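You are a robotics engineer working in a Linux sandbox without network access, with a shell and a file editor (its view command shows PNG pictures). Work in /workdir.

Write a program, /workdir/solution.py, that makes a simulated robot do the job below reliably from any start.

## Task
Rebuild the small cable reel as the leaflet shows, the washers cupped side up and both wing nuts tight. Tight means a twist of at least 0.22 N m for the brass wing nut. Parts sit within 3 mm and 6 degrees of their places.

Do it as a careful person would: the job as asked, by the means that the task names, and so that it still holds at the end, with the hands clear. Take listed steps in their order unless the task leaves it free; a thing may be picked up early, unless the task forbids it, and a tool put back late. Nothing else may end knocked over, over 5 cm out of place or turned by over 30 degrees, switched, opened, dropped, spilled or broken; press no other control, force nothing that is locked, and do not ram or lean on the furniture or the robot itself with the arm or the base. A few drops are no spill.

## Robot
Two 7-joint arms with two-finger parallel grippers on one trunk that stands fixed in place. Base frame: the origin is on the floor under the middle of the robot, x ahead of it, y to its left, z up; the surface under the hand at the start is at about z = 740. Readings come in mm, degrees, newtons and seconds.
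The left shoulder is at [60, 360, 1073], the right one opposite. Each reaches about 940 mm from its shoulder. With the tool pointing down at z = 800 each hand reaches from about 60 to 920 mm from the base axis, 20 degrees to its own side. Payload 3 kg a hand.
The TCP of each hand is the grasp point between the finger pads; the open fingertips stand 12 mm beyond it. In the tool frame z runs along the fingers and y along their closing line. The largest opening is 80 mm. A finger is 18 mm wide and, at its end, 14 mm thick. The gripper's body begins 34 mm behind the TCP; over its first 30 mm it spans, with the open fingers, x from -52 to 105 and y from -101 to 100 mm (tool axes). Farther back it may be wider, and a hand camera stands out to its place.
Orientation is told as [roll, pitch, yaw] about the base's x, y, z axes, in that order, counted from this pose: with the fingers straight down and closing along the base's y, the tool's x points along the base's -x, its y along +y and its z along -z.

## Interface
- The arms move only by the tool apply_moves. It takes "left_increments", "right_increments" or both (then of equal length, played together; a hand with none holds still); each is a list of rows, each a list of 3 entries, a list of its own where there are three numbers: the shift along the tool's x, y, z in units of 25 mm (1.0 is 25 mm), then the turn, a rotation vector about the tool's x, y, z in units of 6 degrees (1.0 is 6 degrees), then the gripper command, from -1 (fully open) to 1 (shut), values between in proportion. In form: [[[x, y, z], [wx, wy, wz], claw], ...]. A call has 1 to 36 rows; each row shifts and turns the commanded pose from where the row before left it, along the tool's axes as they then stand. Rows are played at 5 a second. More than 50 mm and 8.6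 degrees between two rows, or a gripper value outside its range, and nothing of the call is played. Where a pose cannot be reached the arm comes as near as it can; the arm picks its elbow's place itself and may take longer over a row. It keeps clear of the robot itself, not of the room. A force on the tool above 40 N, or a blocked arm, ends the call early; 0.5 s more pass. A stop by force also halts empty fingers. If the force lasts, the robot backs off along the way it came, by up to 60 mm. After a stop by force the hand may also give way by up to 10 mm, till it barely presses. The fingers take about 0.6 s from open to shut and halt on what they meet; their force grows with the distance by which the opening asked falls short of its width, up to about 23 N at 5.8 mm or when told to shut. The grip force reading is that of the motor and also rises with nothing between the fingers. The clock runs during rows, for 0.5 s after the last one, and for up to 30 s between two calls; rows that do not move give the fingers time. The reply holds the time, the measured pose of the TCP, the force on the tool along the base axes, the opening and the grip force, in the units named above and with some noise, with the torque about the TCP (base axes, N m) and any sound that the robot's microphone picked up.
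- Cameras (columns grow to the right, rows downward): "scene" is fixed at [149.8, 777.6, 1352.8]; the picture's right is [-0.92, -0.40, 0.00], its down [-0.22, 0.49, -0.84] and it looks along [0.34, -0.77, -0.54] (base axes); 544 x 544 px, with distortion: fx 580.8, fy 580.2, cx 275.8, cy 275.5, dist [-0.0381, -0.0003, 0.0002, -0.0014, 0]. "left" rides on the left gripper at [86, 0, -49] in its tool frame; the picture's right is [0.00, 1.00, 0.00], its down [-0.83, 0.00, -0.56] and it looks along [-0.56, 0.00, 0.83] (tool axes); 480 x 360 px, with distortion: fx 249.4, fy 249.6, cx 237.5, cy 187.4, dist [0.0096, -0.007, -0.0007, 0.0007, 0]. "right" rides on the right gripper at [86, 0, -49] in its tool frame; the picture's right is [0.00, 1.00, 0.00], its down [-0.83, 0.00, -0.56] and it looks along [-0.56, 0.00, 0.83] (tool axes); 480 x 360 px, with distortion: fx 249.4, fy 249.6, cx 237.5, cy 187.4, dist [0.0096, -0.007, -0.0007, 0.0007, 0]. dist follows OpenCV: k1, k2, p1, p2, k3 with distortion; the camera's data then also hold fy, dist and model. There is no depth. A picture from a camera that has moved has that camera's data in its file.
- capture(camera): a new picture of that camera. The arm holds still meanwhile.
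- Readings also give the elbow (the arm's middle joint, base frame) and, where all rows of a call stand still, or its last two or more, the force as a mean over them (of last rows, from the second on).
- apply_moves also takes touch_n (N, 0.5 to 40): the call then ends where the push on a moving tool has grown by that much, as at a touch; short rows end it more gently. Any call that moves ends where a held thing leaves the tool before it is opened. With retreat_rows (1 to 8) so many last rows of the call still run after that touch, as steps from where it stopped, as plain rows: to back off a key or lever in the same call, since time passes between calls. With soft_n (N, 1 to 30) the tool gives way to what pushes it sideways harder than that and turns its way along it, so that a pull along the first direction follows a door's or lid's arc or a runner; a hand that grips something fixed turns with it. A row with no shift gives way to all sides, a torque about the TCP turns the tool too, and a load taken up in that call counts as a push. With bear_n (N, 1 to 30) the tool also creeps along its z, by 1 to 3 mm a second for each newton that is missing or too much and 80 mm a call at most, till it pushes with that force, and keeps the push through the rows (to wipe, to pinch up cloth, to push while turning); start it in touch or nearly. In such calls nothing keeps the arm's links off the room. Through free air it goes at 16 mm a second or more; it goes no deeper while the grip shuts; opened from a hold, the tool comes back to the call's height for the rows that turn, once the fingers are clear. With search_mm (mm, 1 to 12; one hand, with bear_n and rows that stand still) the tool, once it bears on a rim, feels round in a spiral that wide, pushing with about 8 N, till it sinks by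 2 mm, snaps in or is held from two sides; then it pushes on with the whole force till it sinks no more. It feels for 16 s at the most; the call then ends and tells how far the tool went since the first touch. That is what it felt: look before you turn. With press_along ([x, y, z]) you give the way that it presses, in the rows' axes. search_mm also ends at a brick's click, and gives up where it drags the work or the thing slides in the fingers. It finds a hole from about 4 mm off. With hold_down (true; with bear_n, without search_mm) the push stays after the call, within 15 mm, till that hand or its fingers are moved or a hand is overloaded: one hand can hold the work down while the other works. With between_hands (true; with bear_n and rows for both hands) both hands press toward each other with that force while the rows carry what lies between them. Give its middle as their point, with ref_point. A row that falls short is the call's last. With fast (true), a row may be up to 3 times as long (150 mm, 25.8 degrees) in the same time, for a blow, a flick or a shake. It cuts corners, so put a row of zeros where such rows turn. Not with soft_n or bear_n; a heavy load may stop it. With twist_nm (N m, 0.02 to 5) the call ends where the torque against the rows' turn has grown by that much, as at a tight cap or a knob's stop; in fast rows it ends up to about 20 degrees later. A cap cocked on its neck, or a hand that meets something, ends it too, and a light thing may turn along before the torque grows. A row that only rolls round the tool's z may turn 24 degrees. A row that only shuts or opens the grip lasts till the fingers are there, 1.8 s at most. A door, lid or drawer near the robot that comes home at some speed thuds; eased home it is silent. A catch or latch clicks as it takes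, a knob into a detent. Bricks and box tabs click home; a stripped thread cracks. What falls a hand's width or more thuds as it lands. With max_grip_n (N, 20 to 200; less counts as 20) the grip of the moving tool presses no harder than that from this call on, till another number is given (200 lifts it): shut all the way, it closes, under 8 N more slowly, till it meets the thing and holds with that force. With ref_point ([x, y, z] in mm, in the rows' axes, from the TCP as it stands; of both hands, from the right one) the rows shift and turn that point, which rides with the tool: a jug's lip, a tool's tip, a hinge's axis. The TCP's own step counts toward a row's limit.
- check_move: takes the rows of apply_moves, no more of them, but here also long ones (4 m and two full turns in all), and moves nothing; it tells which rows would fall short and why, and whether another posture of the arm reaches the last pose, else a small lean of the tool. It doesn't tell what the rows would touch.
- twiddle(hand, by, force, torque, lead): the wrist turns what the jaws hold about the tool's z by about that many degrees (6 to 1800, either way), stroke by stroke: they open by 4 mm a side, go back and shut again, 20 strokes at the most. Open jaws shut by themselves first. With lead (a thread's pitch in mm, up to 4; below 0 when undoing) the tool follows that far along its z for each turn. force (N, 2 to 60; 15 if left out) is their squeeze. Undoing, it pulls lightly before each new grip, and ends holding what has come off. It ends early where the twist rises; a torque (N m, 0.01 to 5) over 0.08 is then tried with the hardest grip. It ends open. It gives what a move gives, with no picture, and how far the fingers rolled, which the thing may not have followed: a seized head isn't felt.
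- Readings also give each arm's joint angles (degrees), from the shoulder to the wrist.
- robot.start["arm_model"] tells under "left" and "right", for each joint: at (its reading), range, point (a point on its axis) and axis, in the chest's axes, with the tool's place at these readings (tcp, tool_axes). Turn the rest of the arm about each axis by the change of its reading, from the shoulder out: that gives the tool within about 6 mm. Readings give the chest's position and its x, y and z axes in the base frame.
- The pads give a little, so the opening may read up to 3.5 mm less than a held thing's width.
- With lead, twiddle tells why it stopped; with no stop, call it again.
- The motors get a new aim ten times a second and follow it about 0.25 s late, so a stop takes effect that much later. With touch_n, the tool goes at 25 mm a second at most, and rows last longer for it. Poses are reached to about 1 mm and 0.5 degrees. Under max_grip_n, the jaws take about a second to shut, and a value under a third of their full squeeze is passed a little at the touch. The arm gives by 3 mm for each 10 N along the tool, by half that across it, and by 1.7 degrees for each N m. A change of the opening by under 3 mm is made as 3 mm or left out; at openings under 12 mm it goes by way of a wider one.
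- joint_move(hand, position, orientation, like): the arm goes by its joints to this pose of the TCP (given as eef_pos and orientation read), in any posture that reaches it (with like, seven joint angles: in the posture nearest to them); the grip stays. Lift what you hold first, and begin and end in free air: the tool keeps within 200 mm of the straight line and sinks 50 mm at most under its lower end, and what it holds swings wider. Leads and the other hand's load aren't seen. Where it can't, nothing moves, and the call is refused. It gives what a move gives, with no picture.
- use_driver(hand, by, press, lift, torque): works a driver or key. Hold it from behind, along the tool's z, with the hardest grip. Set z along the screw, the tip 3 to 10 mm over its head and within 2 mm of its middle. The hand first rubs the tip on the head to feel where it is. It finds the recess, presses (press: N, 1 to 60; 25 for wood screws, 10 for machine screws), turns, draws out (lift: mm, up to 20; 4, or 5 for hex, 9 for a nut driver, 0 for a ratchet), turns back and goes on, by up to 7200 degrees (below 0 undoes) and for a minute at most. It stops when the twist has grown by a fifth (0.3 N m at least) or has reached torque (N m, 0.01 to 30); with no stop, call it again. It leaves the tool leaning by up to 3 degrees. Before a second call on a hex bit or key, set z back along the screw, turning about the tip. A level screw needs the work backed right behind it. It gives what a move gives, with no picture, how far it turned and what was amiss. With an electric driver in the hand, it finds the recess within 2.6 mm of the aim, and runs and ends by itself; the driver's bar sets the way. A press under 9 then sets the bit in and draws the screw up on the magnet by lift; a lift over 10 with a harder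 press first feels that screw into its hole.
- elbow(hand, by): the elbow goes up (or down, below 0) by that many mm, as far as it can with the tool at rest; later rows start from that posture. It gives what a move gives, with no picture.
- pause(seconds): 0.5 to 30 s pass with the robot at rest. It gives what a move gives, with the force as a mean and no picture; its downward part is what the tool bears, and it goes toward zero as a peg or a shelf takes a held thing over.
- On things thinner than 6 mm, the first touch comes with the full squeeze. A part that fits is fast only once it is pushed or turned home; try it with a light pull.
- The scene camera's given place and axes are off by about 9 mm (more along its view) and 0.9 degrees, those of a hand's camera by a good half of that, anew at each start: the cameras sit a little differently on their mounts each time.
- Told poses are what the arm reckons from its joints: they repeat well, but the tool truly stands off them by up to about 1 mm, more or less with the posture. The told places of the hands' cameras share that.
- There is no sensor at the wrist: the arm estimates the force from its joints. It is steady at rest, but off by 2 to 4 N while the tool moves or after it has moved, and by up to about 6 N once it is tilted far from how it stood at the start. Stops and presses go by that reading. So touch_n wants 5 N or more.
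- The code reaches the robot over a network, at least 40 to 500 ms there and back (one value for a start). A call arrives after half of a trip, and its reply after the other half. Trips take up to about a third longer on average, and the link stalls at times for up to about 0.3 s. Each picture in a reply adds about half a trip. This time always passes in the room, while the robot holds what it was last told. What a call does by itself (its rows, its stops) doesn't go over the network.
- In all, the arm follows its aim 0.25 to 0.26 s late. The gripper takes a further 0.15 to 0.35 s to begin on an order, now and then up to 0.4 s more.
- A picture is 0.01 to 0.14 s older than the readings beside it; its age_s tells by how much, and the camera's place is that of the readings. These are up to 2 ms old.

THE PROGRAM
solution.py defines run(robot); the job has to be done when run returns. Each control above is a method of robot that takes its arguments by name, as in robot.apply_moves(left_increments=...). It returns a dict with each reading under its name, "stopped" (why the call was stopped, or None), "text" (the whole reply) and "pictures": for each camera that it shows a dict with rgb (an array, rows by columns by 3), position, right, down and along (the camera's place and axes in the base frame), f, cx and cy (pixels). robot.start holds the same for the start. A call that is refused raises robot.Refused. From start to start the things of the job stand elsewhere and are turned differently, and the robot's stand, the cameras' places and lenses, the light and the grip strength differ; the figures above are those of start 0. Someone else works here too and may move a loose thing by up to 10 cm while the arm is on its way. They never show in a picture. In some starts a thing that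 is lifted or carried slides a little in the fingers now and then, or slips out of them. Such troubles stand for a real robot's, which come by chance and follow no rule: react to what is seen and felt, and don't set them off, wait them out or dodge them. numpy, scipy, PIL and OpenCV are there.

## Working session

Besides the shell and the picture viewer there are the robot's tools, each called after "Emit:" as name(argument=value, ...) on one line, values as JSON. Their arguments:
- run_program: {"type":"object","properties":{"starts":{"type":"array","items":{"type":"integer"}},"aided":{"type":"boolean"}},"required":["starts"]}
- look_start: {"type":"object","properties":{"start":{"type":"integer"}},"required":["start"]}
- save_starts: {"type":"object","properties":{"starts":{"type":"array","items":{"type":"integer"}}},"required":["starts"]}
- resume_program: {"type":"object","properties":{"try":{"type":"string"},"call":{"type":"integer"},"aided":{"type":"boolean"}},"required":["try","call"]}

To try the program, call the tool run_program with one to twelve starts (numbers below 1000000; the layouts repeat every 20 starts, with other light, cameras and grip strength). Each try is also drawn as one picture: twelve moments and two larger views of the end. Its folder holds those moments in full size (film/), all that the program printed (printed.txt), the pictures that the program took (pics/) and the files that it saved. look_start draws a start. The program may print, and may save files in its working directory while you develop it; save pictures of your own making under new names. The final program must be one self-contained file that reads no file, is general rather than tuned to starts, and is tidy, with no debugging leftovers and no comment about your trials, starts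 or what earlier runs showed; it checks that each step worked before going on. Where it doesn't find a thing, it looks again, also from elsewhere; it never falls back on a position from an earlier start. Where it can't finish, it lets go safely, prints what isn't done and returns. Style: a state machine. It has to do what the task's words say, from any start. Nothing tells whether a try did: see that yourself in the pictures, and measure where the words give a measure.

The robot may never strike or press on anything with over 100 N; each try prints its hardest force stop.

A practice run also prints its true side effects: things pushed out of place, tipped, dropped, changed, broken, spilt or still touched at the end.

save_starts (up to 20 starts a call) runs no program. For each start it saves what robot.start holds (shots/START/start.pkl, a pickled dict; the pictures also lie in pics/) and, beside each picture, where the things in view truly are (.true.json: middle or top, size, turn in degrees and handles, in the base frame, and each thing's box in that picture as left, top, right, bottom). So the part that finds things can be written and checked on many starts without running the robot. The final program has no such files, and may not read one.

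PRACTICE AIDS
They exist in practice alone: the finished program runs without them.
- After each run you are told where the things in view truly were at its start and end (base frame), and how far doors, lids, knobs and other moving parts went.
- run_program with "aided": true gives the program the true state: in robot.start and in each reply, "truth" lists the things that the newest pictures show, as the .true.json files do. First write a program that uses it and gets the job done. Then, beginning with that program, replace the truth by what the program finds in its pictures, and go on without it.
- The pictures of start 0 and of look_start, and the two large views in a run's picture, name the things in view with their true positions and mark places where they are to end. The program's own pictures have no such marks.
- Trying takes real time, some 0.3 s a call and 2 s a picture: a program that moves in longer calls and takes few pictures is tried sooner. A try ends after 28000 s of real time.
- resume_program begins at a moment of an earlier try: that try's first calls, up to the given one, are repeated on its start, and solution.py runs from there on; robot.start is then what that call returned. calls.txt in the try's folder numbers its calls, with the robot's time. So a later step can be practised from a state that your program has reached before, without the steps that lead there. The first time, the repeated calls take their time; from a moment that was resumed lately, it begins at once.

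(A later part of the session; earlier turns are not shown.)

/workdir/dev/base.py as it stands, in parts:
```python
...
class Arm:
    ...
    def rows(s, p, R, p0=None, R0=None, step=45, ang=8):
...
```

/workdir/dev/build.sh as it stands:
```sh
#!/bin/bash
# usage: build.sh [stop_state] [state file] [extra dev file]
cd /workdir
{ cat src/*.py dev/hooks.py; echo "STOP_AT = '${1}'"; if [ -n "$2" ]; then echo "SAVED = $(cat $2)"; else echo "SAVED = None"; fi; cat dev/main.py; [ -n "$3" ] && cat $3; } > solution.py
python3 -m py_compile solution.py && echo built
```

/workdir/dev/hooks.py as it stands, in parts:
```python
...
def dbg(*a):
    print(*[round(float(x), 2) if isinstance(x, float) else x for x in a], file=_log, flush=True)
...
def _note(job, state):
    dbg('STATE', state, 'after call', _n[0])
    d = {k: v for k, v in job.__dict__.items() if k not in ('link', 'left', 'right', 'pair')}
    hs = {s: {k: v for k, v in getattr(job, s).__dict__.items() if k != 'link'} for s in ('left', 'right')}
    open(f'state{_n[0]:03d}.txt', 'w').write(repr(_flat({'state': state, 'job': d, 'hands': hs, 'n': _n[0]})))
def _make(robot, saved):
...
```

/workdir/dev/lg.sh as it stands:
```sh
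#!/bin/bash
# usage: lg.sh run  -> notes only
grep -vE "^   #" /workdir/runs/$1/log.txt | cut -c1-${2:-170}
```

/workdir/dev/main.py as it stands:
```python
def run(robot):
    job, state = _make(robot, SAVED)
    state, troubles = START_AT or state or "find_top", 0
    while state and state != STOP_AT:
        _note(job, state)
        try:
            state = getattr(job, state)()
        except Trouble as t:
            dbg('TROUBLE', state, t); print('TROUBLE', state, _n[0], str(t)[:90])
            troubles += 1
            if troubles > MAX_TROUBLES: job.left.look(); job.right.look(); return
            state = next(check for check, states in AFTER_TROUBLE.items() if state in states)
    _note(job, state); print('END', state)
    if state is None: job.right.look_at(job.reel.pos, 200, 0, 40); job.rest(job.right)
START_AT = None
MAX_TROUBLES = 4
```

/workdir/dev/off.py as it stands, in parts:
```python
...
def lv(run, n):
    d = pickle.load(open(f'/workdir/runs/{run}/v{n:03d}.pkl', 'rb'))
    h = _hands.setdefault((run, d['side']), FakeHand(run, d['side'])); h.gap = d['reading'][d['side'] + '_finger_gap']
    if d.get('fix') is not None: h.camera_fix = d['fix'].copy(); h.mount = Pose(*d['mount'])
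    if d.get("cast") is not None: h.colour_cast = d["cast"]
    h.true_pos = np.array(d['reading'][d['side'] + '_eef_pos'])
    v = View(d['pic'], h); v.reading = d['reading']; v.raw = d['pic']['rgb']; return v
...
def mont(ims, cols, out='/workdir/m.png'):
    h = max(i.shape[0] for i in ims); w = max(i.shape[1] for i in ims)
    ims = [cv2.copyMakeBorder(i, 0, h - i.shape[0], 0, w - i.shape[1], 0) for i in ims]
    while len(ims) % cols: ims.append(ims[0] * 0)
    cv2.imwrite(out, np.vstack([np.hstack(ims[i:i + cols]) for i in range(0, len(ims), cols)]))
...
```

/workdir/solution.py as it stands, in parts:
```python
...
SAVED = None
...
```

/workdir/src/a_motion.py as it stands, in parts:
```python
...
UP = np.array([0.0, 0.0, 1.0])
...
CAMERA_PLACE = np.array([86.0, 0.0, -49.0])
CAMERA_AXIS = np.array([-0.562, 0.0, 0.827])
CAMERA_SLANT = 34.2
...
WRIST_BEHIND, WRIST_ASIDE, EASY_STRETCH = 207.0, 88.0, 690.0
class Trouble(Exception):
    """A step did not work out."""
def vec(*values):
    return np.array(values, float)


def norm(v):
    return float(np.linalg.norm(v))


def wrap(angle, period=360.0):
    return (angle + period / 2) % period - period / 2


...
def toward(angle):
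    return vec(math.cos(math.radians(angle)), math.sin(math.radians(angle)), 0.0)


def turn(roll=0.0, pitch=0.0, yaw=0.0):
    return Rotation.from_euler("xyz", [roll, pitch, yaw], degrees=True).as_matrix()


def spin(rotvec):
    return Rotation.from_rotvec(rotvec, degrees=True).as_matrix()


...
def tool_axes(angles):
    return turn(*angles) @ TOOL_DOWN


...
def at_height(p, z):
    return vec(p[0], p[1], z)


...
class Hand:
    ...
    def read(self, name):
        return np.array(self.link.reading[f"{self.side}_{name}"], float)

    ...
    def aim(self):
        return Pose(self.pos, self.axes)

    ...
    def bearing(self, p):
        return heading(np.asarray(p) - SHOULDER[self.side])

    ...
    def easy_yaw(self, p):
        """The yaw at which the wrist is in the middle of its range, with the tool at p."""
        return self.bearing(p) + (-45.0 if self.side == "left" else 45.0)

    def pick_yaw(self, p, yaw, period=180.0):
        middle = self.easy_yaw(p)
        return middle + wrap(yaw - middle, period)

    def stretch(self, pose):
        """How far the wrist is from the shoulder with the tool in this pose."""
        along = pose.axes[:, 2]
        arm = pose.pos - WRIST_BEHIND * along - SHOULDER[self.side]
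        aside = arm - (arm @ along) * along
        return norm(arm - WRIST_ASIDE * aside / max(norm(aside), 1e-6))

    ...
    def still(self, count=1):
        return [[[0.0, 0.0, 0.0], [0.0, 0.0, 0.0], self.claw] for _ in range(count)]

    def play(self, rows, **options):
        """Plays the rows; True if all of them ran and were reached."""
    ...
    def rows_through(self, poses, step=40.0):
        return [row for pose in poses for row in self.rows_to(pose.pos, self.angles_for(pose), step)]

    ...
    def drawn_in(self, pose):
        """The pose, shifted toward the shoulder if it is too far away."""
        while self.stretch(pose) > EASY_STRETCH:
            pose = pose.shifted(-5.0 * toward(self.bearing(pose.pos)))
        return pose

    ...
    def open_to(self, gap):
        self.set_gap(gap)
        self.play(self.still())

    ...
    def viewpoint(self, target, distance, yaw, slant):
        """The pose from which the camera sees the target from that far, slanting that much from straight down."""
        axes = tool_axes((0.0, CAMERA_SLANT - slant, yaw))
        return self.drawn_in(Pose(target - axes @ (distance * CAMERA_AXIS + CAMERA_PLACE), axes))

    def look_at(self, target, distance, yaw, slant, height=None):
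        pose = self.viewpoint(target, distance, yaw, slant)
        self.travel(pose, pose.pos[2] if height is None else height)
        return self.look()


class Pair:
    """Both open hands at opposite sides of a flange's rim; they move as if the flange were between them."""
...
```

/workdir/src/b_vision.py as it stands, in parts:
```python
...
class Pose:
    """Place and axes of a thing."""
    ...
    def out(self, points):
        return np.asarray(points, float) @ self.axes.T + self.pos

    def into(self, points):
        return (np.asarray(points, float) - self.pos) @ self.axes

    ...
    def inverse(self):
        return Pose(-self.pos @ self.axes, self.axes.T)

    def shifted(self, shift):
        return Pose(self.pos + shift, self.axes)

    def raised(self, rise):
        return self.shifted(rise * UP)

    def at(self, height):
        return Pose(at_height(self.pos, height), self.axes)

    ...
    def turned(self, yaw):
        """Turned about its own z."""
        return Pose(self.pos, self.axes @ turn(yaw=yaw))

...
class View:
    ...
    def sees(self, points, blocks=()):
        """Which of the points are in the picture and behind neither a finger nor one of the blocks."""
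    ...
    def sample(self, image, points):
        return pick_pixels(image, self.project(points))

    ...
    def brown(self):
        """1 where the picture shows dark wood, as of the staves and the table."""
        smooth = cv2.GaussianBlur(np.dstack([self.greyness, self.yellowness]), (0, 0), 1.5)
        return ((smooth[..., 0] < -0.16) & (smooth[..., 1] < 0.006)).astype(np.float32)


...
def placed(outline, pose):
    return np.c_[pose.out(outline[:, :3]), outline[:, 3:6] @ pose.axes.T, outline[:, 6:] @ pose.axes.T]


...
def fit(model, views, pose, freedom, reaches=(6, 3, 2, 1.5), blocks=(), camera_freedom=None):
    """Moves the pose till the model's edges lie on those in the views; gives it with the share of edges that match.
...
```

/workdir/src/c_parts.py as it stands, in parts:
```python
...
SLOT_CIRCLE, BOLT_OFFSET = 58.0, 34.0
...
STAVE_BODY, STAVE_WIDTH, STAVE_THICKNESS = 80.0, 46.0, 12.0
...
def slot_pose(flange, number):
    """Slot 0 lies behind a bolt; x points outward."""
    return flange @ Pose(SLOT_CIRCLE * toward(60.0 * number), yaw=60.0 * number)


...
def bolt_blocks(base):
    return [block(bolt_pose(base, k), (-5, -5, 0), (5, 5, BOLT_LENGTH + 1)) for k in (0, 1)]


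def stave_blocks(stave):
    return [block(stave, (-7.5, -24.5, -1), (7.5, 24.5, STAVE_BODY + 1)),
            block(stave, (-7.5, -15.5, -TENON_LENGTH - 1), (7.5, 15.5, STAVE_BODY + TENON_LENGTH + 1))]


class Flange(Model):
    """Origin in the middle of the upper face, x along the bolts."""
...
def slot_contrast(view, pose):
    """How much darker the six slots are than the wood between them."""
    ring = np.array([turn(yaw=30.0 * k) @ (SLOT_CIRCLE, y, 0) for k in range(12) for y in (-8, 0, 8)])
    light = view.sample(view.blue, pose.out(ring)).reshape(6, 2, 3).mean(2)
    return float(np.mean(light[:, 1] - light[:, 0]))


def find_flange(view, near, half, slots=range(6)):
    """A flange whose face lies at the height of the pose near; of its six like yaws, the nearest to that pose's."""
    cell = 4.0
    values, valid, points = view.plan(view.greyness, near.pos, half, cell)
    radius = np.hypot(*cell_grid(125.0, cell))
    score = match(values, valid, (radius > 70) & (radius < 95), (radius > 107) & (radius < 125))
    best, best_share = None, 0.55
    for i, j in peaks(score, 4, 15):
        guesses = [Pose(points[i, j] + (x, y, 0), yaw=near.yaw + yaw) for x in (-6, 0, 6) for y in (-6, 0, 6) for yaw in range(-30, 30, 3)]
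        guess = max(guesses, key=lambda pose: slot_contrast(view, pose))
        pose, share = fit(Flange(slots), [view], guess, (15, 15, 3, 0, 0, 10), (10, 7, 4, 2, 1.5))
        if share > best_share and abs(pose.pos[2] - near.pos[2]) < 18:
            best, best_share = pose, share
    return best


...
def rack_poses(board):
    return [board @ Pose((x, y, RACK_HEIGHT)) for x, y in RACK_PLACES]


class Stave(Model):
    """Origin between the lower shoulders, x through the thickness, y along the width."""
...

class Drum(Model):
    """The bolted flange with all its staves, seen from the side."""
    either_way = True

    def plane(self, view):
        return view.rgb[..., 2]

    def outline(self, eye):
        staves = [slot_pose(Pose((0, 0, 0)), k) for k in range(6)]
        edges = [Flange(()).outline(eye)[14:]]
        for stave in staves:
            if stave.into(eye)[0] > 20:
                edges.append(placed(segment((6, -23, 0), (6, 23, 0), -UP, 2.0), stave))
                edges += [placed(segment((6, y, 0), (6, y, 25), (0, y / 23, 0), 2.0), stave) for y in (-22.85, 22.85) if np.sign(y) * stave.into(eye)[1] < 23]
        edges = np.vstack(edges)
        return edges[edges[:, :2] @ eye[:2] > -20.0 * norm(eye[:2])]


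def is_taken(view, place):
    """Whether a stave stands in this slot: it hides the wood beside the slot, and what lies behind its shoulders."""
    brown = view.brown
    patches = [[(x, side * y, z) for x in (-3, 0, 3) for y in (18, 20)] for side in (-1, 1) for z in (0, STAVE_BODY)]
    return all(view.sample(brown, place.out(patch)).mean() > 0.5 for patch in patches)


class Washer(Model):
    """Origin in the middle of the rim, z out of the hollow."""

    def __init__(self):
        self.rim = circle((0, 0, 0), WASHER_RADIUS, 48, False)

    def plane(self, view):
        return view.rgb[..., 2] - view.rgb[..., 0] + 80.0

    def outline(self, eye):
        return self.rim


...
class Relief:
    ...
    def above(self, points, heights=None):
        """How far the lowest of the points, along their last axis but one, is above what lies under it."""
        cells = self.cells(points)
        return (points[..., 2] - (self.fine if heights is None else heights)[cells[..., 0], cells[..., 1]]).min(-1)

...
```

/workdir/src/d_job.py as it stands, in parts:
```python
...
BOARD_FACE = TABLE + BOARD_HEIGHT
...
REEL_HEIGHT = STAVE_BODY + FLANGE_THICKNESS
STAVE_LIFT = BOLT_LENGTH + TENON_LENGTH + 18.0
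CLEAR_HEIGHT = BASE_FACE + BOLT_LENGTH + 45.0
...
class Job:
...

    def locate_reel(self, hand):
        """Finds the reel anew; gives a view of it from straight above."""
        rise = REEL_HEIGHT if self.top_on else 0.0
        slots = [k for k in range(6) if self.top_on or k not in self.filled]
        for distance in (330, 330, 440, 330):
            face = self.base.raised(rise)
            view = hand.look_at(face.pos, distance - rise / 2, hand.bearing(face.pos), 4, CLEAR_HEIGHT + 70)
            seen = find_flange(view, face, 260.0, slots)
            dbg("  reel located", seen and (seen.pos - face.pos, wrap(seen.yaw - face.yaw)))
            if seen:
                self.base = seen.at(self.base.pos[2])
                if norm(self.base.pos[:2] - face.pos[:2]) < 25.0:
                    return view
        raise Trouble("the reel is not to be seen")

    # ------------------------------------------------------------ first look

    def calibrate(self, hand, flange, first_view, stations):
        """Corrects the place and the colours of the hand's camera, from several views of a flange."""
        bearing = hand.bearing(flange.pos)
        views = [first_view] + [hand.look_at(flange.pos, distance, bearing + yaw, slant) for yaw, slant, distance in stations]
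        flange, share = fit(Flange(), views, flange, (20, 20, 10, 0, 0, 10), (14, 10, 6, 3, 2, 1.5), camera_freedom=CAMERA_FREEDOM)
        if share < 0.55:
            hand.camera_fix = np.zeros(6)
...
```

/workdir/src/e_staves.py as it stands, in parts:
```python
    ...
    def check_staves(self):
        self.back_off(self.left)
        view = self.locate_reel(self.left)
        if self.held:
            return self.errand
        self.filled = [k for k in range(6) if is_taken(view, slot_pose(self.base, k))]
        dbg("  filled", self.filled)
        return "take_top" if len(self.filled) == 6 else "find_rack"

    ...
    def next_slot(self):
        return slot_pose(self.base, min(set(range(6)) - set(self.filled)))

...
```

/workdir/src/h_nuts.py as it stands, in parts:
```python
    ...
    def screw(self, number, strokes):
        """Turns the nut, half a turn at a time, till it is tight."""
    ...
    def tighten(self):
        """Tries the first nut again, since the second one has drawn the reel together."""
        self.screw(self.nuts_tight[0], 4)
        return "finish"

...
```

```bash
cd /workdir && for r in 027_start0 027_start5; do echo == $r; dev/lg.sh $r 130 | sed -n '/STATE find_nut/,$p' | grep -E "nut grip|gap|put|down|held nut|on bolt|twist|TROUB|>> stopped.*(40|force on the tool was)|STATE tigh" | cut -c1-110 | head -60; done; dev/lg.sh 027_start13 | grep filled | head -3;  dev/lg.sh 027_start0 | grep filled
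```

```text
== 027_start0
  nut grip 47.78 [ 366.5  -338.23  761.21] 0.0 16.47 6.5 lay_nut
  down [-0.39  0.29  0.59]
  gap 15.5
  put 1.88 [ 503.84 -275.1   798.75] 1.88
  down [-0.44 -0.4  -1.65]
  nut grip -35.94 [ 500.78 -283.33  792.76] 24.48 38.6 10.0 stand_nut
  down [0.18 0.06 1.14]
  gap 37.7
  held nut [-17.39  -0.88   3.39] [1.   0.02 0.  ] [ 0.02 -1.   -0.03] 0.06838233
  put 2.28 [ 458.33 -258.64  803.68] 8.05
  down [-0.63  0.04 -1.98]
  nut grip -34.69 [ 458.61 -258.15  801.75] 0.73 38.6 10.0 set_nut
  down [ 0.19 -0.83  0.95]
  gap 37.7
  held nut [ 0.3  -0.43 19.5 ] [ 0.01 -0.01 -1.  ] [-0.01  1.   -0.01] 0.030461106
  held nut [-0.78 -0.54 19.99] [ 0.01 -0.01 -1.  ] [-0.01  1.   -0.01] 0.043723166
STATE run_down after call 252
  nut on bolt [-0.27  0.81 -9.44] 2.35 13.91 0.28207114
  twist 0.27 [-4.4 -3.6 21.8]
  twist 0.31 [-2.8 -2.  18. ]
  twist 0.31 [-3.6 -2.1 19.4]
  twist 0.32 [-4.2 -0.5 19.3]
  twist 0.39 [-4.7 -1.4 18.2]
  twist 0.55 [-3.5 -1.2 18.7]
  twist 0.53 [-1.7 -1.  16.4]
  nut on bolt [  0.43  -0.7  -16.68] 0.73 97.35 0.5033209
  nut grip -35.18 [ 319.89 -340.81  770.24] 1.08 38.6 10.0 set_nut
  down [-0.    0.5   0.76]
  gap 37.7
  held nut [-0.28 -1.01 19.78] [ 0.    0.02 -1.  ] [0.   1.   0.02] 0.03868824
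  held nut [-1.2  -0.88 20.28] [ 0.01  0.01 -1.  ] [-0.01  1.    0.01] 0.053577505
STATE run_down after call 404
  nut on bolt [ 0.27  0.47 -8.81] 2.18 14.77 0.29462737
      >> stopped in row 9 (right hand): the force on the tool passed its limit at 40 N (the readings are from 
  twist 0.05 [-8.7 -4.8 21.7]
  twist -0.01 [-9.9 -5.  20.8]
  twist -0.02 [-9.7 -4.1 19.8]
  twist -0.01 [-6.3 -3.2 19.7]
  twist -0.01 [-6.3 -4.3 20.1]
  twist 0.08 [-5.6 -3.  20.3]
  twist 0.04 [-6.9 -2.3 20.8]
  twist 0.09 [-10.1  -4.   21.9]
  twist 0.03 [-7.7 -4.2 21.2]
  twist 0.09 [-7.9 -2.5 20.7]
  twist 0.3 [-6.5 -3.  19.4]
  twist 0.41 [-3.7 -2.6 18.3]
  twist 0.48 [-5.7 -3.4 20.9]
  nut on bolt [  0.36   1.05 -18.9 ] 2.69 166.76 0.87757194
STATE tighten after call 546
  nut on bolt [  0.33  -0.68 -16.67] 0.67 96.58 0.50327456
  twist 0.55 [-1.9 -0.8 17.8]
  twist 0.66 [-1.2 -2.  17.9]
== 027_start5
  nut grip 45.07 [ 363.29 -328.55  761.12] 0.0 16.5 7.0 lay_nut
  down [-0.27 -0.35  0.88]
  gap 15.5
  put 1.84 [ 463.81 -310.85  799.81] 3.37
  down [ 0.49  0.55 -2.21]
  nut grip -35.84 [ 457.33 -314.51  792.94] 24.42 38.6 9.5 stand_nut
  down [-0.3   0.74  0.86]
  gap 37.8
  held nut [-16.95   0.43   4.58] [ 1.   -0.05 -0.02] [-0.05 -1.    0.05] 0.08704441
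  put 2.28 [ 463.35 -328.92  803.36] 7.73
  down [ 0.35 -0.18 -2.16]
  nut grip -34.73 [ 463.44 -329.64  801.98] 1.35 38.6 10.0 set_nut
  down [-0.32  0.45  0.12]
  gap 37.8
  held nut [-0.7   0.23 18.93] [ 0.01 -0.02 -1.  ] [-0.01  1.   -0.02] 0.031575184
  held nut [-2.07  0.2  19.65] [ 0.01 -0.02 -1.  ] [-0.01  1.   -0.02] 0.06413697
STATE run_down after call 271
  nut on bolt [ 0.04  1.06 -8.31] 2.75 12.01 0.3292861
  twist 0.06 [-6.5 -3.8 20. ]
  twist 0.07 [-6.  -4.  20.4]
  twist 0.06 [-5.4 -3.5 19.6]
  twist 0.01 [-5.7 -3.7 21.1]
  twist 0.08 [-7.2 -3.4 19.9]
  twist 0.08 [-7.5 -3.4 21. ]
  twist 0.13 [-5.8 -2.3 21. ]
  twist 0.15 [-7.4 -2.5 20.3]
  twist 0.12 [-7.  -3.  21.4]
  twist 0.1 [-6.5 -1.8 21.2]
  twist 0.2 [-6.9 -1.5 20.7]
  twist 0.23 [-3.8 -0.4 20.8]
  twist 0.15 [-5.5 -3.  20.1]
  twist 0.38 [-4.5 -4.  19.1]
  twist 0.47 [-4.9 -4.6 21.2]
  twist 0.5 [-5.  -3.  21.9]
  nut on bolt [  0.37   0.89 -16.7 ] 3.38 156.42 0.550368
  nut grip 45.0 [ 372.67 -395.16  761.43] 0.0 16.5 6.5 lay_nut
  down [0.01 0.25 1.17]
  gap 15.5
  put 1.79 [ 462.55 -311.38  800.6 ] 4.46
  down [-0.05 -0.12 -1.3 ]
  nut grip -35.82 [ 456.1  -315.83  793.25] 24.11 38.6 9.0 stand_nut
  down [-0.02  0.43  0.25]
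  gap 37.8
  held nut [-17.25   0.2    4.41] [ 1.   -0.04 -0.03] [-0.04 -1.    0.06] 0.090863176
  put 2.28 [ 463.47 -329.26  803.51] 7.87
  down [ 0.23 -0.24 -2.61]
  nut grip -34.65 [ 464.   -329.37  801.17] 1.26 38.6 10.0 set_nut
  down [-0.25  0.38  0.93]
  gap 37.6
  held nut [-0.82  0.13 20.04] [ 0.   -0.02 -1.  ] [-0.    1.   -0.02] 0.03261738
  held nut [-2.2   0.11 20.65] [ 0.01 -0.01 -1.  ] [-0.    1.   -0.01] 0.05140086
STATE run_down after call 472
  nut on bolt [ 0.04  0.3  -8.75] 3.34 13.08 0.3207949
  twist 0.4 [-8.3 -2.6 20.9]
  twist 0.39 [-2.2  1.9 19.4]
  twist 0.31 [-0.3  4.  18.8]
  nut on bolt [  0.61  -0.46 -16.34] 0.96 120.87 0.736665
STATE tighten after call 587
  nut on bolt [  0.82   0.78 -16.96] 3.43 151.92 0.70226824
  twist 0.39 [-4.8 -2.3 21.2]
  filled []
  filled []
  filled []
  filled [1, 2, 3, 4, 5]
  filled []
  filled [0, 1, 2, 3, 4, 5]
```

```bash
cd /workdir && dev/lg.sh 027_start10 150 | sed -n '/TROUBLE set_stave/,$p' | grep -v "^      >>" | head -60
```

```text
TROUBLE set_stave the left hand did not get through: stopped in row 7 (left hand): the held thing left the tool; the commanded pose is now the measure
STATE check_staves after call 77
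   NEW 82 reel stave [759. 329. 762.] -166.0 89
  reel located (array([-0.08, -0.38,  0.47]), 0.029012604199806447)
  filled []
STATE find_rack after call 82
  board [733.58 324.14 749.07] 13.81 0.97
rack [733.58 324.14 749.07] 13.81 [2, 5] []
STATE find_stave after call 84
STATE take_stave after call 84
  stave seen [ 0.54 -0.43 -0.49] 0.01 0.85
STATE set_stave after call 90
  base seen [-0.14  0.39 -0.06] 0.42 0.52
  held seen [ 0.1  -0.16  0.31] [-0.1   0.01  0.01] 0.98
   NEW 94 reel stave [774. -43. 799.] -67.0 18
  base seen [ 0.24 -2.1  -0.28] 0.41 0.64
  held seen [-0.89  0.09 -3.7 ] [-0.05 -0.06 -0.01] 0.58
  off [-0.78 -0.1   4.16]
  off [ 1.22 -0.1   4.36]
  off [0.22 1.1  4.36]
  off [-1.08 -0.6   4.16]
  off [ 0.32 -0.9   4.26]
  off [ 1.92 -0.2   4.46]
  off [1.32 0.8  4.46]
  off [0.12 2.2  4.56]
  off [-0.78  1.4   4.36]
  off [-1.78 -0.2   4.06]
  off [-1.68 -1.2   4.36]
  off [-0.38 -0.9   4.46]
  off [ 1.42 -1.2   4.16]
TROUBLE set_stave the part does not slip into its place
STATE check_staves after call 134
   NEW 138 reel stave [771. -36. 797.] -67.0 7
  reel located None
  reel located None
  reel located None
  reel located None
TROUBLE check_staves the reel is not to be seen
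STATE check_staves after call 144
  reel located None
  reel located None
  reel located None
  reel located None
TROUBLE check_staves the reel is not to be seen
STATE check_staves after call 154
  reel located None
  reel located None
  reel located None
  reel located None
TROUBLE check_staves the reel is not to be seen
```

```bash
cd /workdir && sed -n '/STATE run_down after call 404/,/STATE finish/p' runs/027_start0/log.txt | grep -E "stroke|passed its" | cut -c1-110; grep -B7 -A3 "passed its limit" runs/027_start0/log.txt | sed 's/ j\[[^]]*\] e\[[^]]*\]//' | cut -c1-150;  sed -n '/STATE tighten/,/STATE finish/p' runs/027_start5/log.txt | sed 's/ j\[[^]]*\] e\[[^]]*\]//' | cut -c1-150 | tail -16
```

```text
  stroke 0 [428.   -6.9 868.7] [-5.2 -3.7 14.1] 0.03 14.4
  stroke 1 [429.   -6.8 866.2] [-4.  -0.9 11.8] -0.03 14.4
  stroke 2 [428.9  -7.1 866.3] [-3.8 -2.1 16.3] 0.05 14.4
  stroke 3 [428.9  -8.  866.9] [-5.4 -2.5 16.9] -0.09 14.4
  stroke 4 [429.4  -6.8 872.1] [-3.  -0.6 22.6] -0.07 14.1
  stroke 5 [428.7  -7.4 866.2] [-6.6 -1.8 21.3] 0.03 14.4
  stroke 6 [429.3  -7.3 866.1] [-6.1 -3.5 20.6] 0.05 14.4
  stroke 7 [428.9  -7.3 865.9] [-5.7 -2.5 21.4] -0.01 14.4
  stroke 8 [429.4  -7.1 866. ] [-8.3 -1.9 21. ] 0.02 14.4
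  stroke 9 [429.3  -6.6 866.1] [-5.1 -1.8 18.3] -0.05 14.4
      >> stopped in row 9 (right hand): the force on the tool passed its limit at 40 N (the readings are from 
  stroke 10 [429.7  -6.7 866.1] [-11.1  -4.9  20.8] 0.1 14.4
  stroke 11 [430.7  -5.9 867.9] [-2.4 -0.3 17.9] -0.01 14.8
  stroke 12 [430.4  -7.1 867.8] [-5.7 -3.4 20.9] 0.47 15.2
  stroke 0 [483.  38. 868.] [-1.2 -2.  17.9] 0.66 15.2
   #487 t1139.0 apply r n1 p[429.4,-6.7,866.2] o[0.0,0.3,19.7] F[-1.3,0.2,2.4] T[-0.01,-0.3,-0.14] g52.5/0.0 
   #488 t1144.7 apply r n24 p[429.4,-6.7,866.6] o[0.1,-0.2,-160.6] F[-2.0,0.3,2.5] T[0.02,-0.23,-0.16] g52.5/0.0 
   #489 t1146.2 apply r n3 p[429.6,-6.9,867.9] o[-0.2,0.1,-160.3] F[-2.0,1.1,3.0] T[-0.1,-0.21,-0.11] g52.5/0.1 
   #490 t1148.1 apply r n1 p[429.5,-6.8,867.9] o[-0.2,0.1,-160.3] F[-2.2,1.2,3.2] T[-0.08,-0.2,-0.11] g14.4/22.8 
   #491 t1149.9 apply r n4 p[429.9,-6.5,866.1] o[-0.1,0.3,-160.3] F[-4.2,0.4,22.7] T[-0.22,-0.28,0.0] g14.4/23.3 
   #492 t1153.7 apply r n33 p[429.7,-7.2,866.3] o[0.0,0.2,155.4] F[-1.0,-0.6,2.4] T[-0.08,-0.09,-0.14] g14.4/22.9 {'twist_nm': 0.35}
      >> stops so far: 1, the hardest at 40 N
      >> stopped in row 9 (right hand): the force on the tool passed its limit at 40 N (the readings are from after the stop); the commanded pose is n
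   #493 t1155.5 apply r n4 p[429.8,-7.1,866.2] o[0.0,0.2,155.4] F[-8.4,-4.1,21.6] T[-0.14,0.02,-0.13] g14.4/22.7 
      >> stops so far: 1, the hardest at 40 N
   #494 capture right
  twist 0.39 [-4.8 -2.3 21.2]
   #601 capture right
  swing 0.39 0.91
   #602 t1132.9 apply r n4 p[460.8,-45.1,868.0] o[0.0,0.3,117.6] F[-4.2,-2.7,22.1] T[-0.35,0.14,0.58] g14.9/33.5 
  twist 0.52 [-4.2 -2.7 22.1]
   #603 capture right
  swing 0.26 0.88
   #604 t1134.5 apply r n4 p[461.0,-44.9,867.9] o[0.1,0.3,113.0] F[-3.1,0.5,20.1] T[-0.47,-0.06,0.61] g14.9/33.6 
  twist 0.55 [-3.1  0.5 20.1]
   #605 capture right
  swing -0.08 0.9
  stroke 0 [461.  -44.9 867.9] [-3.1  0.5 20.1] 0.61 14.9
   #606 t1135.7 apply r n2 p[460.7,-46.2,867.9] o[0.2,0.3,112.5] F[0.2,2.0,0.5] T[-0.27,0.06,0.3] g14.7/32.4 
   #607 t1136.9 apply r n1 p[460.9,-46.2,867.4] o[-0.1,0.1,111.8] F[-0.2,3.1,0.1] T[-0.29,-0.09,-0.01] g52.7/0.1 
   #608 t1138.3 apply r n4 p[461.1,-46.3,912.0] o[-0.1,0.1,111.9] F[-1.2,-0.7,0.7] T[-0.03,-0.16,0.05] g52.7/0.0 
STATE finish after call 608
```

```bash
cd /workdir && grep -B3 "filled \[" runs/027_start13/log.txt | grep capture | head -1; grep -B3 "filled \[" runs/027_start0/log.txt | grep capture; cat > dev/b1.py <<'E'
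exec(open('/workdir/dev/off.py').read())
ims=[]
for run,n in [a.split(':') for a in sys.argv[1:]]:
    v=lv(run,int(n)); print(v.hand.colour_cast)
    im=v.raw[::-1,::-1,::-1]; b=(v.brown[::-1,::-1,None]*np.ones(3)*255).astype(np.uint8)
    ims+= [im.copy(),b]
mont(ims,2)
E
python3 dev/b1.py 027_start10:82 027_start10:138
```

```text
   #126 capture left
   #126 capture left
   #133 capture left
   #140 capture leftTraceback (most recent call last):
  File "/workdir/dev/b1.py", line 1, in <module>
    exec(open('/workdir/dev/off.py').read())
    ~~~~^^^^^^^^^^^^^^^^^^^^^^^^^^^^^^^^^^^^
  File "<string>", line 2, in <module>
  File "/workdir/src/e_staves.py", line 4
    def find_rack(self):
IndentationError: unexpected indent
```

```bash
cd /workdir && sed -i "2s#.*#dbg = lambda *a: None\nexec(compile(''.join(open(_f).read() for _f in sorted(glob.glob('/workdir/src/*.py'))), 'src', 'exec'))#" dev/off.py && python3 dev/b1.py 027_start10:82 027_start10:138 027_start13:126
```

```text
[ 0.06  0.02 -0.08]
[ 0.06  0.02 -0.08]
[ 0.03  0.01 -0.04]
```

View /workdir/m.png

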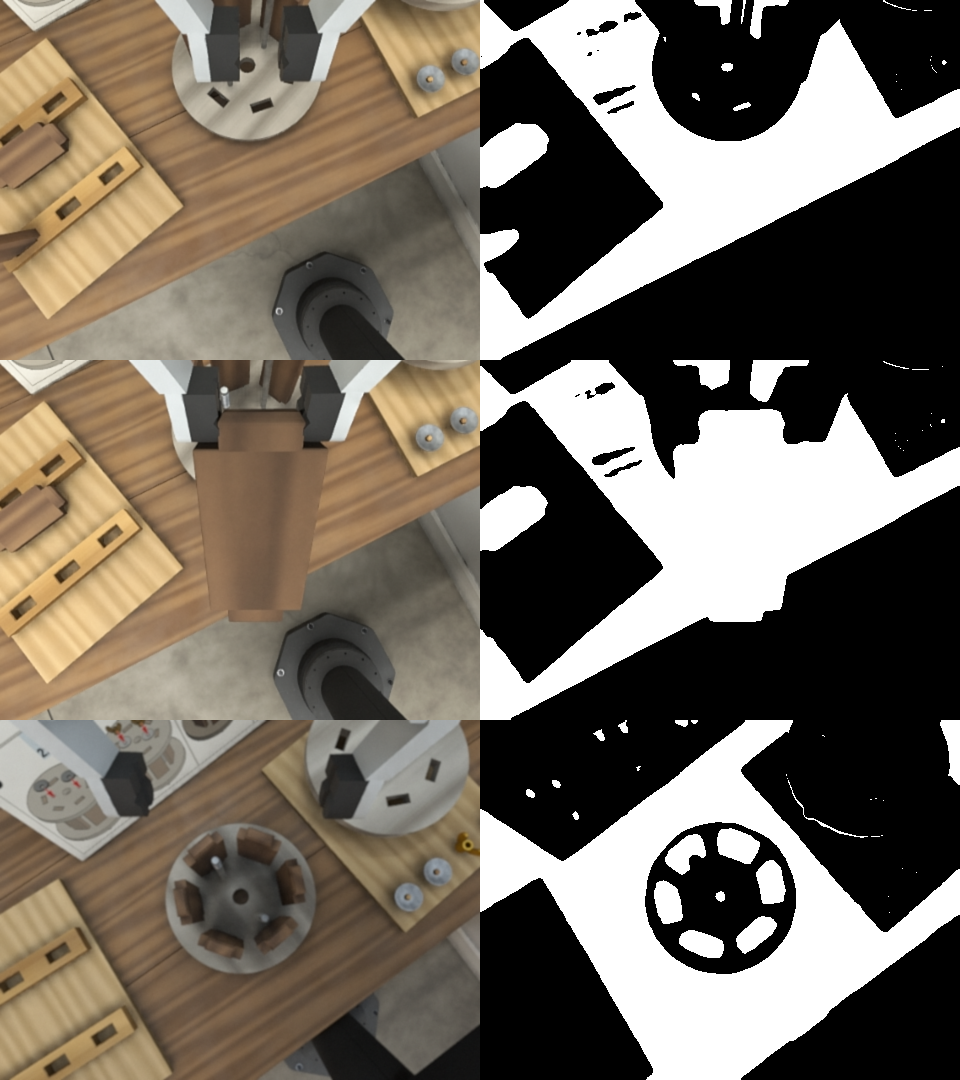

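```bash
cd /workdir && dev/lg.sh 027_start13 | grep "reel located" | head -2; python3 - <<'E'
def sub(p, a, b):
    s=open(p).read(); assert s.count(a)==1, (p, a, s.count(a)); open(p,'w').write(s.replace(a,b))
sub('src/a_motion.py','''        """The pose from which the camera sees the target from that far, slanting that much from straight down."""
        axes = tool_axes((0.0, CAMERA_SLANT - slant, yaw))
        return self.drawn_in(Pose(target - axes @ (distance * CAMERA_AXIS + CAMERA_PLACE), axes))
''','''        """The pose from which the camera sees the target from that far, slanting that much from straight down.

        If that is too far away, the view leans toward the shoulder.
        """
        for lean in range(0, 31, 2):
            axes = spin(lean * np.cross(toward(self.bearing(target)), UP)) @ tool_axes((0.0, CAMERA_SLANT - slant, yaw))
            pose = Pose(target - axes @ (distance * CAMERA_AXIS + CAMERA_PLACE), axes)
            if self.stretch(pose) <= EASY_STRETCH:
                break
        return self.drawn_in(pose)
''')
sub('src/a_motion.py','''    def pick_yaw(self, p, yaw, period=180.0):
        middle = self.easy_yaw(p)
        return middle + wrap(yaw - middle, period)
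''','''    def far_yaw(self, p):
        """The yaw at which the camera is on the far side of the hand, where it can look straight down on far things."""
        return self.bearing(p) + (-160.0 if self.side == "left" else 160.0)
''')
sub('src/c_parts.py','''    ring = np.array([turn(yaw=30.0 * k) @ (SLOT_CIRCLE, y, 0) for k in range(12) for y in (-8, 0, 8)])
''','''    ring = np.array([turn(yaw=30.0 * k) @ (SLOT_CIRCLE + k % 2 * d, (1 - k % 2) * d, 0) for k in range(12) for d in (-8, 0, 8)])
''')
sub('src/c_parts.py','def find_flange(view, near, half, slots=range(6)):','def find_flange(view, near, half, model=Flange(), blocks=()):')
sub('src/c_parts.py','''        pose, share = fit(Flange(slots), [view], guess, (15, 15, 3, 0, 0, 10), (10, 7, 4, 2, 1.5))''','''        pose, share = fit(model, [view], guess, (15, 15, 3, 0, 0, 10), (10, 7, 4, 2, 1.5), blocks)''')
sub('src/c_parts.py','''class Drum(Model):''','''class OpenReel(Flange):
    """The bolted flange with staves in some of its slots, seen from above."""

    def __init__(self, filled):
        super().__init__([k for k in range(6) if k not in filled])
        self.staves = [slot_pose(Pose((0, 0, 0)), k) for k in filled]

    def outline(self, eye):
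        return np.vstack([super().outline(eye)] + [placed(Stave(True).outline(stave.into(eye))[::3], stave) for stave in self.staves])


class Drum(Model):''')
sub('src/c_parts.py','''    brown = view.brown
    patches = [[(x, side * y, z) for x in (-3, 0, 3) for y in (18, 20)] for side in (-1, 1) for z in (0, STAVE_BODY)]
    return all(view.sample(brown, place.out(patch)).mean() > 0.5 for patch in patches)''','''    patches = place.out([[(x, side * y, z) for x in (-3, 0, 3) for y in (17, 19)] for side in (-1, 1) for z in (0, STAVE_BODY)])
    if not view.sees(patches).all():
        raise Trouble("a slot is out of sight")
    return bool(view.sample(view.brown, patches).mean(1).min() > 0.5)''')
s=open('src/d_job.py').read()
a=s.index('    def locate_reel(self, hand):'); b=s.index('    # ------------------------------------------------------------ first look')
s=s[:a]+'''    def locate_reel(self, hand):
        """Finds the reel anew; gives a view of it from straight above, or past the stave that the hand holds."""
        rise, model = (REEL_HEIGHT, Flange()) if self.top_on else (0.0, OpenReel(self.filled))
        blind = self.held is not None and not self.top_on
        for distance, side in ((330, 1), (330, -1), (440, 1), (330, -1)):
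            face, yaw = self.base.raised(rise), hand.far_yaw(self.base.pos)
            view = hand.look_at(face.pos + 180.0 * blind * side * toward(yaw + 90), distance - rise / 2, yaw, 4, CLEAR_HEIGHT + 70 + 50 * blind)
            seen = find_flange(view, face, 260.0, model, stave_blocks(view.tool @ self.held) if blind else ())
            dbg("  reel located", seen and (seen.pos - face.pos, wrap(seen.yaw - face.yaw)))
            if seen:
                self.base = seen.at(self.base.pos[2])
                if norm(self.base.pos[:2] - face.pos[:2]) < 25.0:
                    return view
        raise Trouble("the reel is not to be seen")

'''+s[b:]
open('src/d_job.py','w').write(s)
sub('src/h_nuts.py','''        """Tries the first nut again, since the second one has drawn the reel together."""
        self.screw(self.nuts_tight[0], 4)
''','''        """Tries both nuts again, with the fingers clear of the washers and the reel drawn together."""
        for number in self.nuts_tight:
            self.screw(number, 4)
''')
E
cat > dev/b2.py <<'E'
exec(open('/workdir/dev/off.py').read())
def state(run):
    f=sorted(glob.glob(f'/workdir/runs/{run}/state*.txt')); return {int(x[-7:-4]):eval(open(x).read()) for x in f}
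for run,n in (('027_start13',126),('027_start0',126),('027_start0',133),('027_start0',140)):
    st=state(run); j=st[min(k for k in st if k>110 and len(st[k]['job']['filled'])==6)]['job']
    base=Pose(j['base'][1],j['base'][2]); v=lv(run,n)
    for off in ((0,0,0),(30,-20,11)):
        s=find_flange(v,base.shifted(vec(off[0],off[1],0)).turned(off[2]),260.,OpenReel(range(6)))
        print(run,n,s.pos-base.pos,wrap(s.yaw-base.yaw),fit(OpenReel(range(6)),[v],s,(1,1,1,0,0,1),(2,1.5))[1],[int(is_taken(v,slot_pose(s.at(base.pos[2]),k))) for k in range(6)])
E
python3 dev/b2.py
```

```text
  reel located (array([ 0.09, -0.04,  0.66]), 5.995028437670186)
  reel located (array([0.08, 0.  , 0.84]), 3.011703341225939)
027_start13 126 [ 0.06 -0.02  0.54] 0.10833403222792981 0.9397163120567376 [1, 1, 1, 1, 1, 1]
027_start13 126 [ 0.06 -0.02  0.54] 0.10711893771585324 0.9397163120567376 [1, 1, 1, 1, 1, 1]
027_start0 126 [-0.32 -0.21  0.64] -0.03241403751241023 0.9645390070921985 [0, 1, 1, 1, 1, 1]
027_start0 126 [-0.32 -0.21  0.64] -0.03387766996678465 0.9645390070921985 [0, 1, 1, 1, 1, 1]
027_start0 133 [-0.11 -0.26  0.37] -0.02492938131547362 0.9609929078014184 [1, 1, 1, 1, 1, 1]
027_start0 133 [-0.11 -0.26  0.37] -0.02533105850022821 0.9609929078014184 [1, 1, 1, 1, 1, 1]
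027_start0 140 [-0.29 -0.25  0.43] -0.0030915794606301006 0.9397163120567376 [1, 1, 1, 1, 1, 1]
027_start0 140 [-0.29 -0.25  0.43] -0.003482694481334647 0.9397163120567376 [1, 1, 1, 1, 1, 1]
```

```bash
cd /workdir && cat > dev/b2.py <<'E'
exec(open('/workdir/dev/off.py').read())
def state(run):
    f=sorted(glob.glob(f'/workdir/runs/{run}/state*.txt')); return {int(x[-7:-4]):eval(open(x).read()) for x in f}
def info(v,place,blocks=()):
    patches = place.out([[(x, side * y, z) for x in (-3, 0, 3) for y in (17, 19)] for side in (-1, 1) for z in (0, STAVE_BODY)])
    return ''.join(str(int(9.4*x)) for x in v.sample(v.brown, patches).mean(1))+'/%.2f'%fit(Stave(True),[v],place,(1,1,1,1,1,1),(2,1.5),blocks)[1]
for run,n in (('027_start13',126),('027_start0',126),('027_start0',133),('027_start0',140)):
    st=state(run); j=st[min(k for k in st if k>110 and len(st[k]['job']['filled'])==6)]['job']
    base=Pose(j['base'][1],j['base'][2]); v=lv(run,n)
    print(run,n,[info(v,slot_pose(base,k),bolt_blocks(base)) for k in range(6)])
for run in ('027_start13','027_start0','027_start5','027_start10'):
    st=state(run); j=st[max(st)]['job']; rack=Pose(j['rack'][1],j['rack'][2])
    L=open(f'/workdir/runs/{run}/log.txt').read()
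    for m in re.finditer(r'#(\d+) capture left\n(?:   NEW.*\n)*  board.*\nrack',L):
        v=lv(run,int(m[1])); print(run,m[1],[info(v,p) for p in rack_poses(rack)])
E
python3 dev/b2.py | head -16
```

```text
027_start13 126 ['7979/0.98', '8989/0.96', '9999/0.86', '8999/0.92', '9999/0.85', '9999/0.98']
027_start0 126 ['5979/1.00', '9999/0.98', '9999/0.98', '9999/0.95', '9999/0.98', '9999/1.00']
027_start0 133 ['6979/1.00', '9999/0.98', '9999/0.94', '9999/0.88', '9989/0.98', '9999/1.00']
027_start0 140 ['5999/1.00', '9999/0.95', '9999/0.95', '8999/0.89', '9999/0.99', '9999/1.00']
027_start13 19 ['9999/0.93', '9999/0.90', '9999/0.80', '9999/0.94', '9999/0.96', '9999/0.95']
027_start13 128 ['0500/0.00', '0000/0.00', '0009/0.11', '0300/0.00', '0000/0.00', '0009/0.00']
027_start13 135 ['0600/0.00', '0000/0.00', '0009/0.08', '0300/0.00', '0000/0.00', '0009/0.00']
027_start13 142 ['0500/0.00', '0000/0.00', '0009/0.11', '0200/0.00', '0000/0.00', '0009/0.00']
027_start13 149 ['0400/0.00', '0000/0.00', '0009/0.10', '0200/0.00', '0000/0.00', '0009/0.00']
027_start13 156 ['0500/0.00', '0000/0.00', '0009/0.04', '0100/0.00', '0000/0.00', '0009/0.00']
027_start0 19 ['9999/0.86', '9999/0.89', '9999/0.87', '9999/0.93', '9999/0.94', '9999/0.88']
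027_start0 128 ['0900/0.00', '0000/0.00', '0001/0.11', '0900/0.11', '0000/0.26', '0000/0.00']
027_start0 135 ['0900/0.00', '0000/0.00', '0000/0.19', '0900/0.08', '0000/0.31', '0000/0.00']
027_start5 19 ['9999/0.92', '9999/0.90', '9999/0.87', '9999/0.88', '9999/0.95', '9999/0.93']
027_start10 19 ['9999/0.94', '9999/0.98', '9999/0.96', '9999/0.97', '9979/0.95', '8979/0.93']
027_start10 84 ['0900/0.14', '0000/0.00', '9999/0.95', '0900/0.10', '0000/0.00', '9999/0.98']
```

```bash
cd /workdir && python3 - <<'E'
s=open('src/c_parts.py').read()
a=s.index('def is_taken(view, place):'); b=s.index('class Washer(Model):')
s=s[:a]+'''def is_taken(view, place, blocks=()):
    """Whether a stave stands in this slot."""
    if not view.sees(place.out([(0, 0, 0), (0, 0, STAVE_BODY)])).all():
        raise Trouble("a slot is out of sight")
    beside = place.out([(0, y, z) for y in (-18, 18) for z in (0, STAVE_BODY / 2, STAVE_BODY)])
    return view.sample(view.brown, beside).mean() > 0.6 and fit(Stave(True), [view], place, (1, 1, 1, 1, 1, 1), (3, 2, 1.5), blocks)[1] > 0.55


'''+s[b:]
open('src/c_parts.py','w').write(s)
s=open('src/e_staves.py').read()
s=s.replace('is_taken(view, slot_pose(self.base, k))]','is_taken(view, slot_pose(self.base, k), bolt_blocks(self.base))]')
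open('src/e_staves.py','w').write(s)
E
cat > dev/drop.py <<'E'
def run(robot):
    job, state = _make(robot, SAVED)
    state = "find_top"
    rng = np.random.default_rng(int(abs(robot.start['right_eef_pos'][0] * 10 + robot.start['left_eef_pos'][1] * 7)))
    first = rng.integers(0, 5)
    drops = 0
    while drops < 2:
        _note(job, state)
        if state == 'set_stave' and len(job.filled) >= first:
            hand = job.left
            goal = job.next_slot.raised(STAVE_LIFT) @ job.held.inverse()
            up = hand.rows_through([hand.aim.at(goal.pos[2])]); rows = hand.rows_through([goal])
            k = int(rng.uniform(0.0, 0.9) * len(rows))
            for r in rows[k:]: r[2] = -0.6
            hand.claw = -0.6; hand.play(up + rows + hand.still(3)); job.held = None
            hand.open_to(80); drops += 1
            _note(job, 'dropped')
            mid = at_height((job.rack.pos + job.base.pos) / 2, BOARD_FACE)
            for yaw, slant in ((hand.far_yaw(mid), 4), (hand.bearing(mid) - 80, 25), (hand.bearing(mid), 25)):
                hand.look_at(mid, 420, yaw, slant, CLEAR_HEIGHT + 70)
            state = 'take_stave'
            continue
        try: state = getattr(job, state)()
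        except Trouble as t:
            print('TROUBLE', state, t); return
E
dev/build.sh "" "" dev/drop.py
```

```text
built
```

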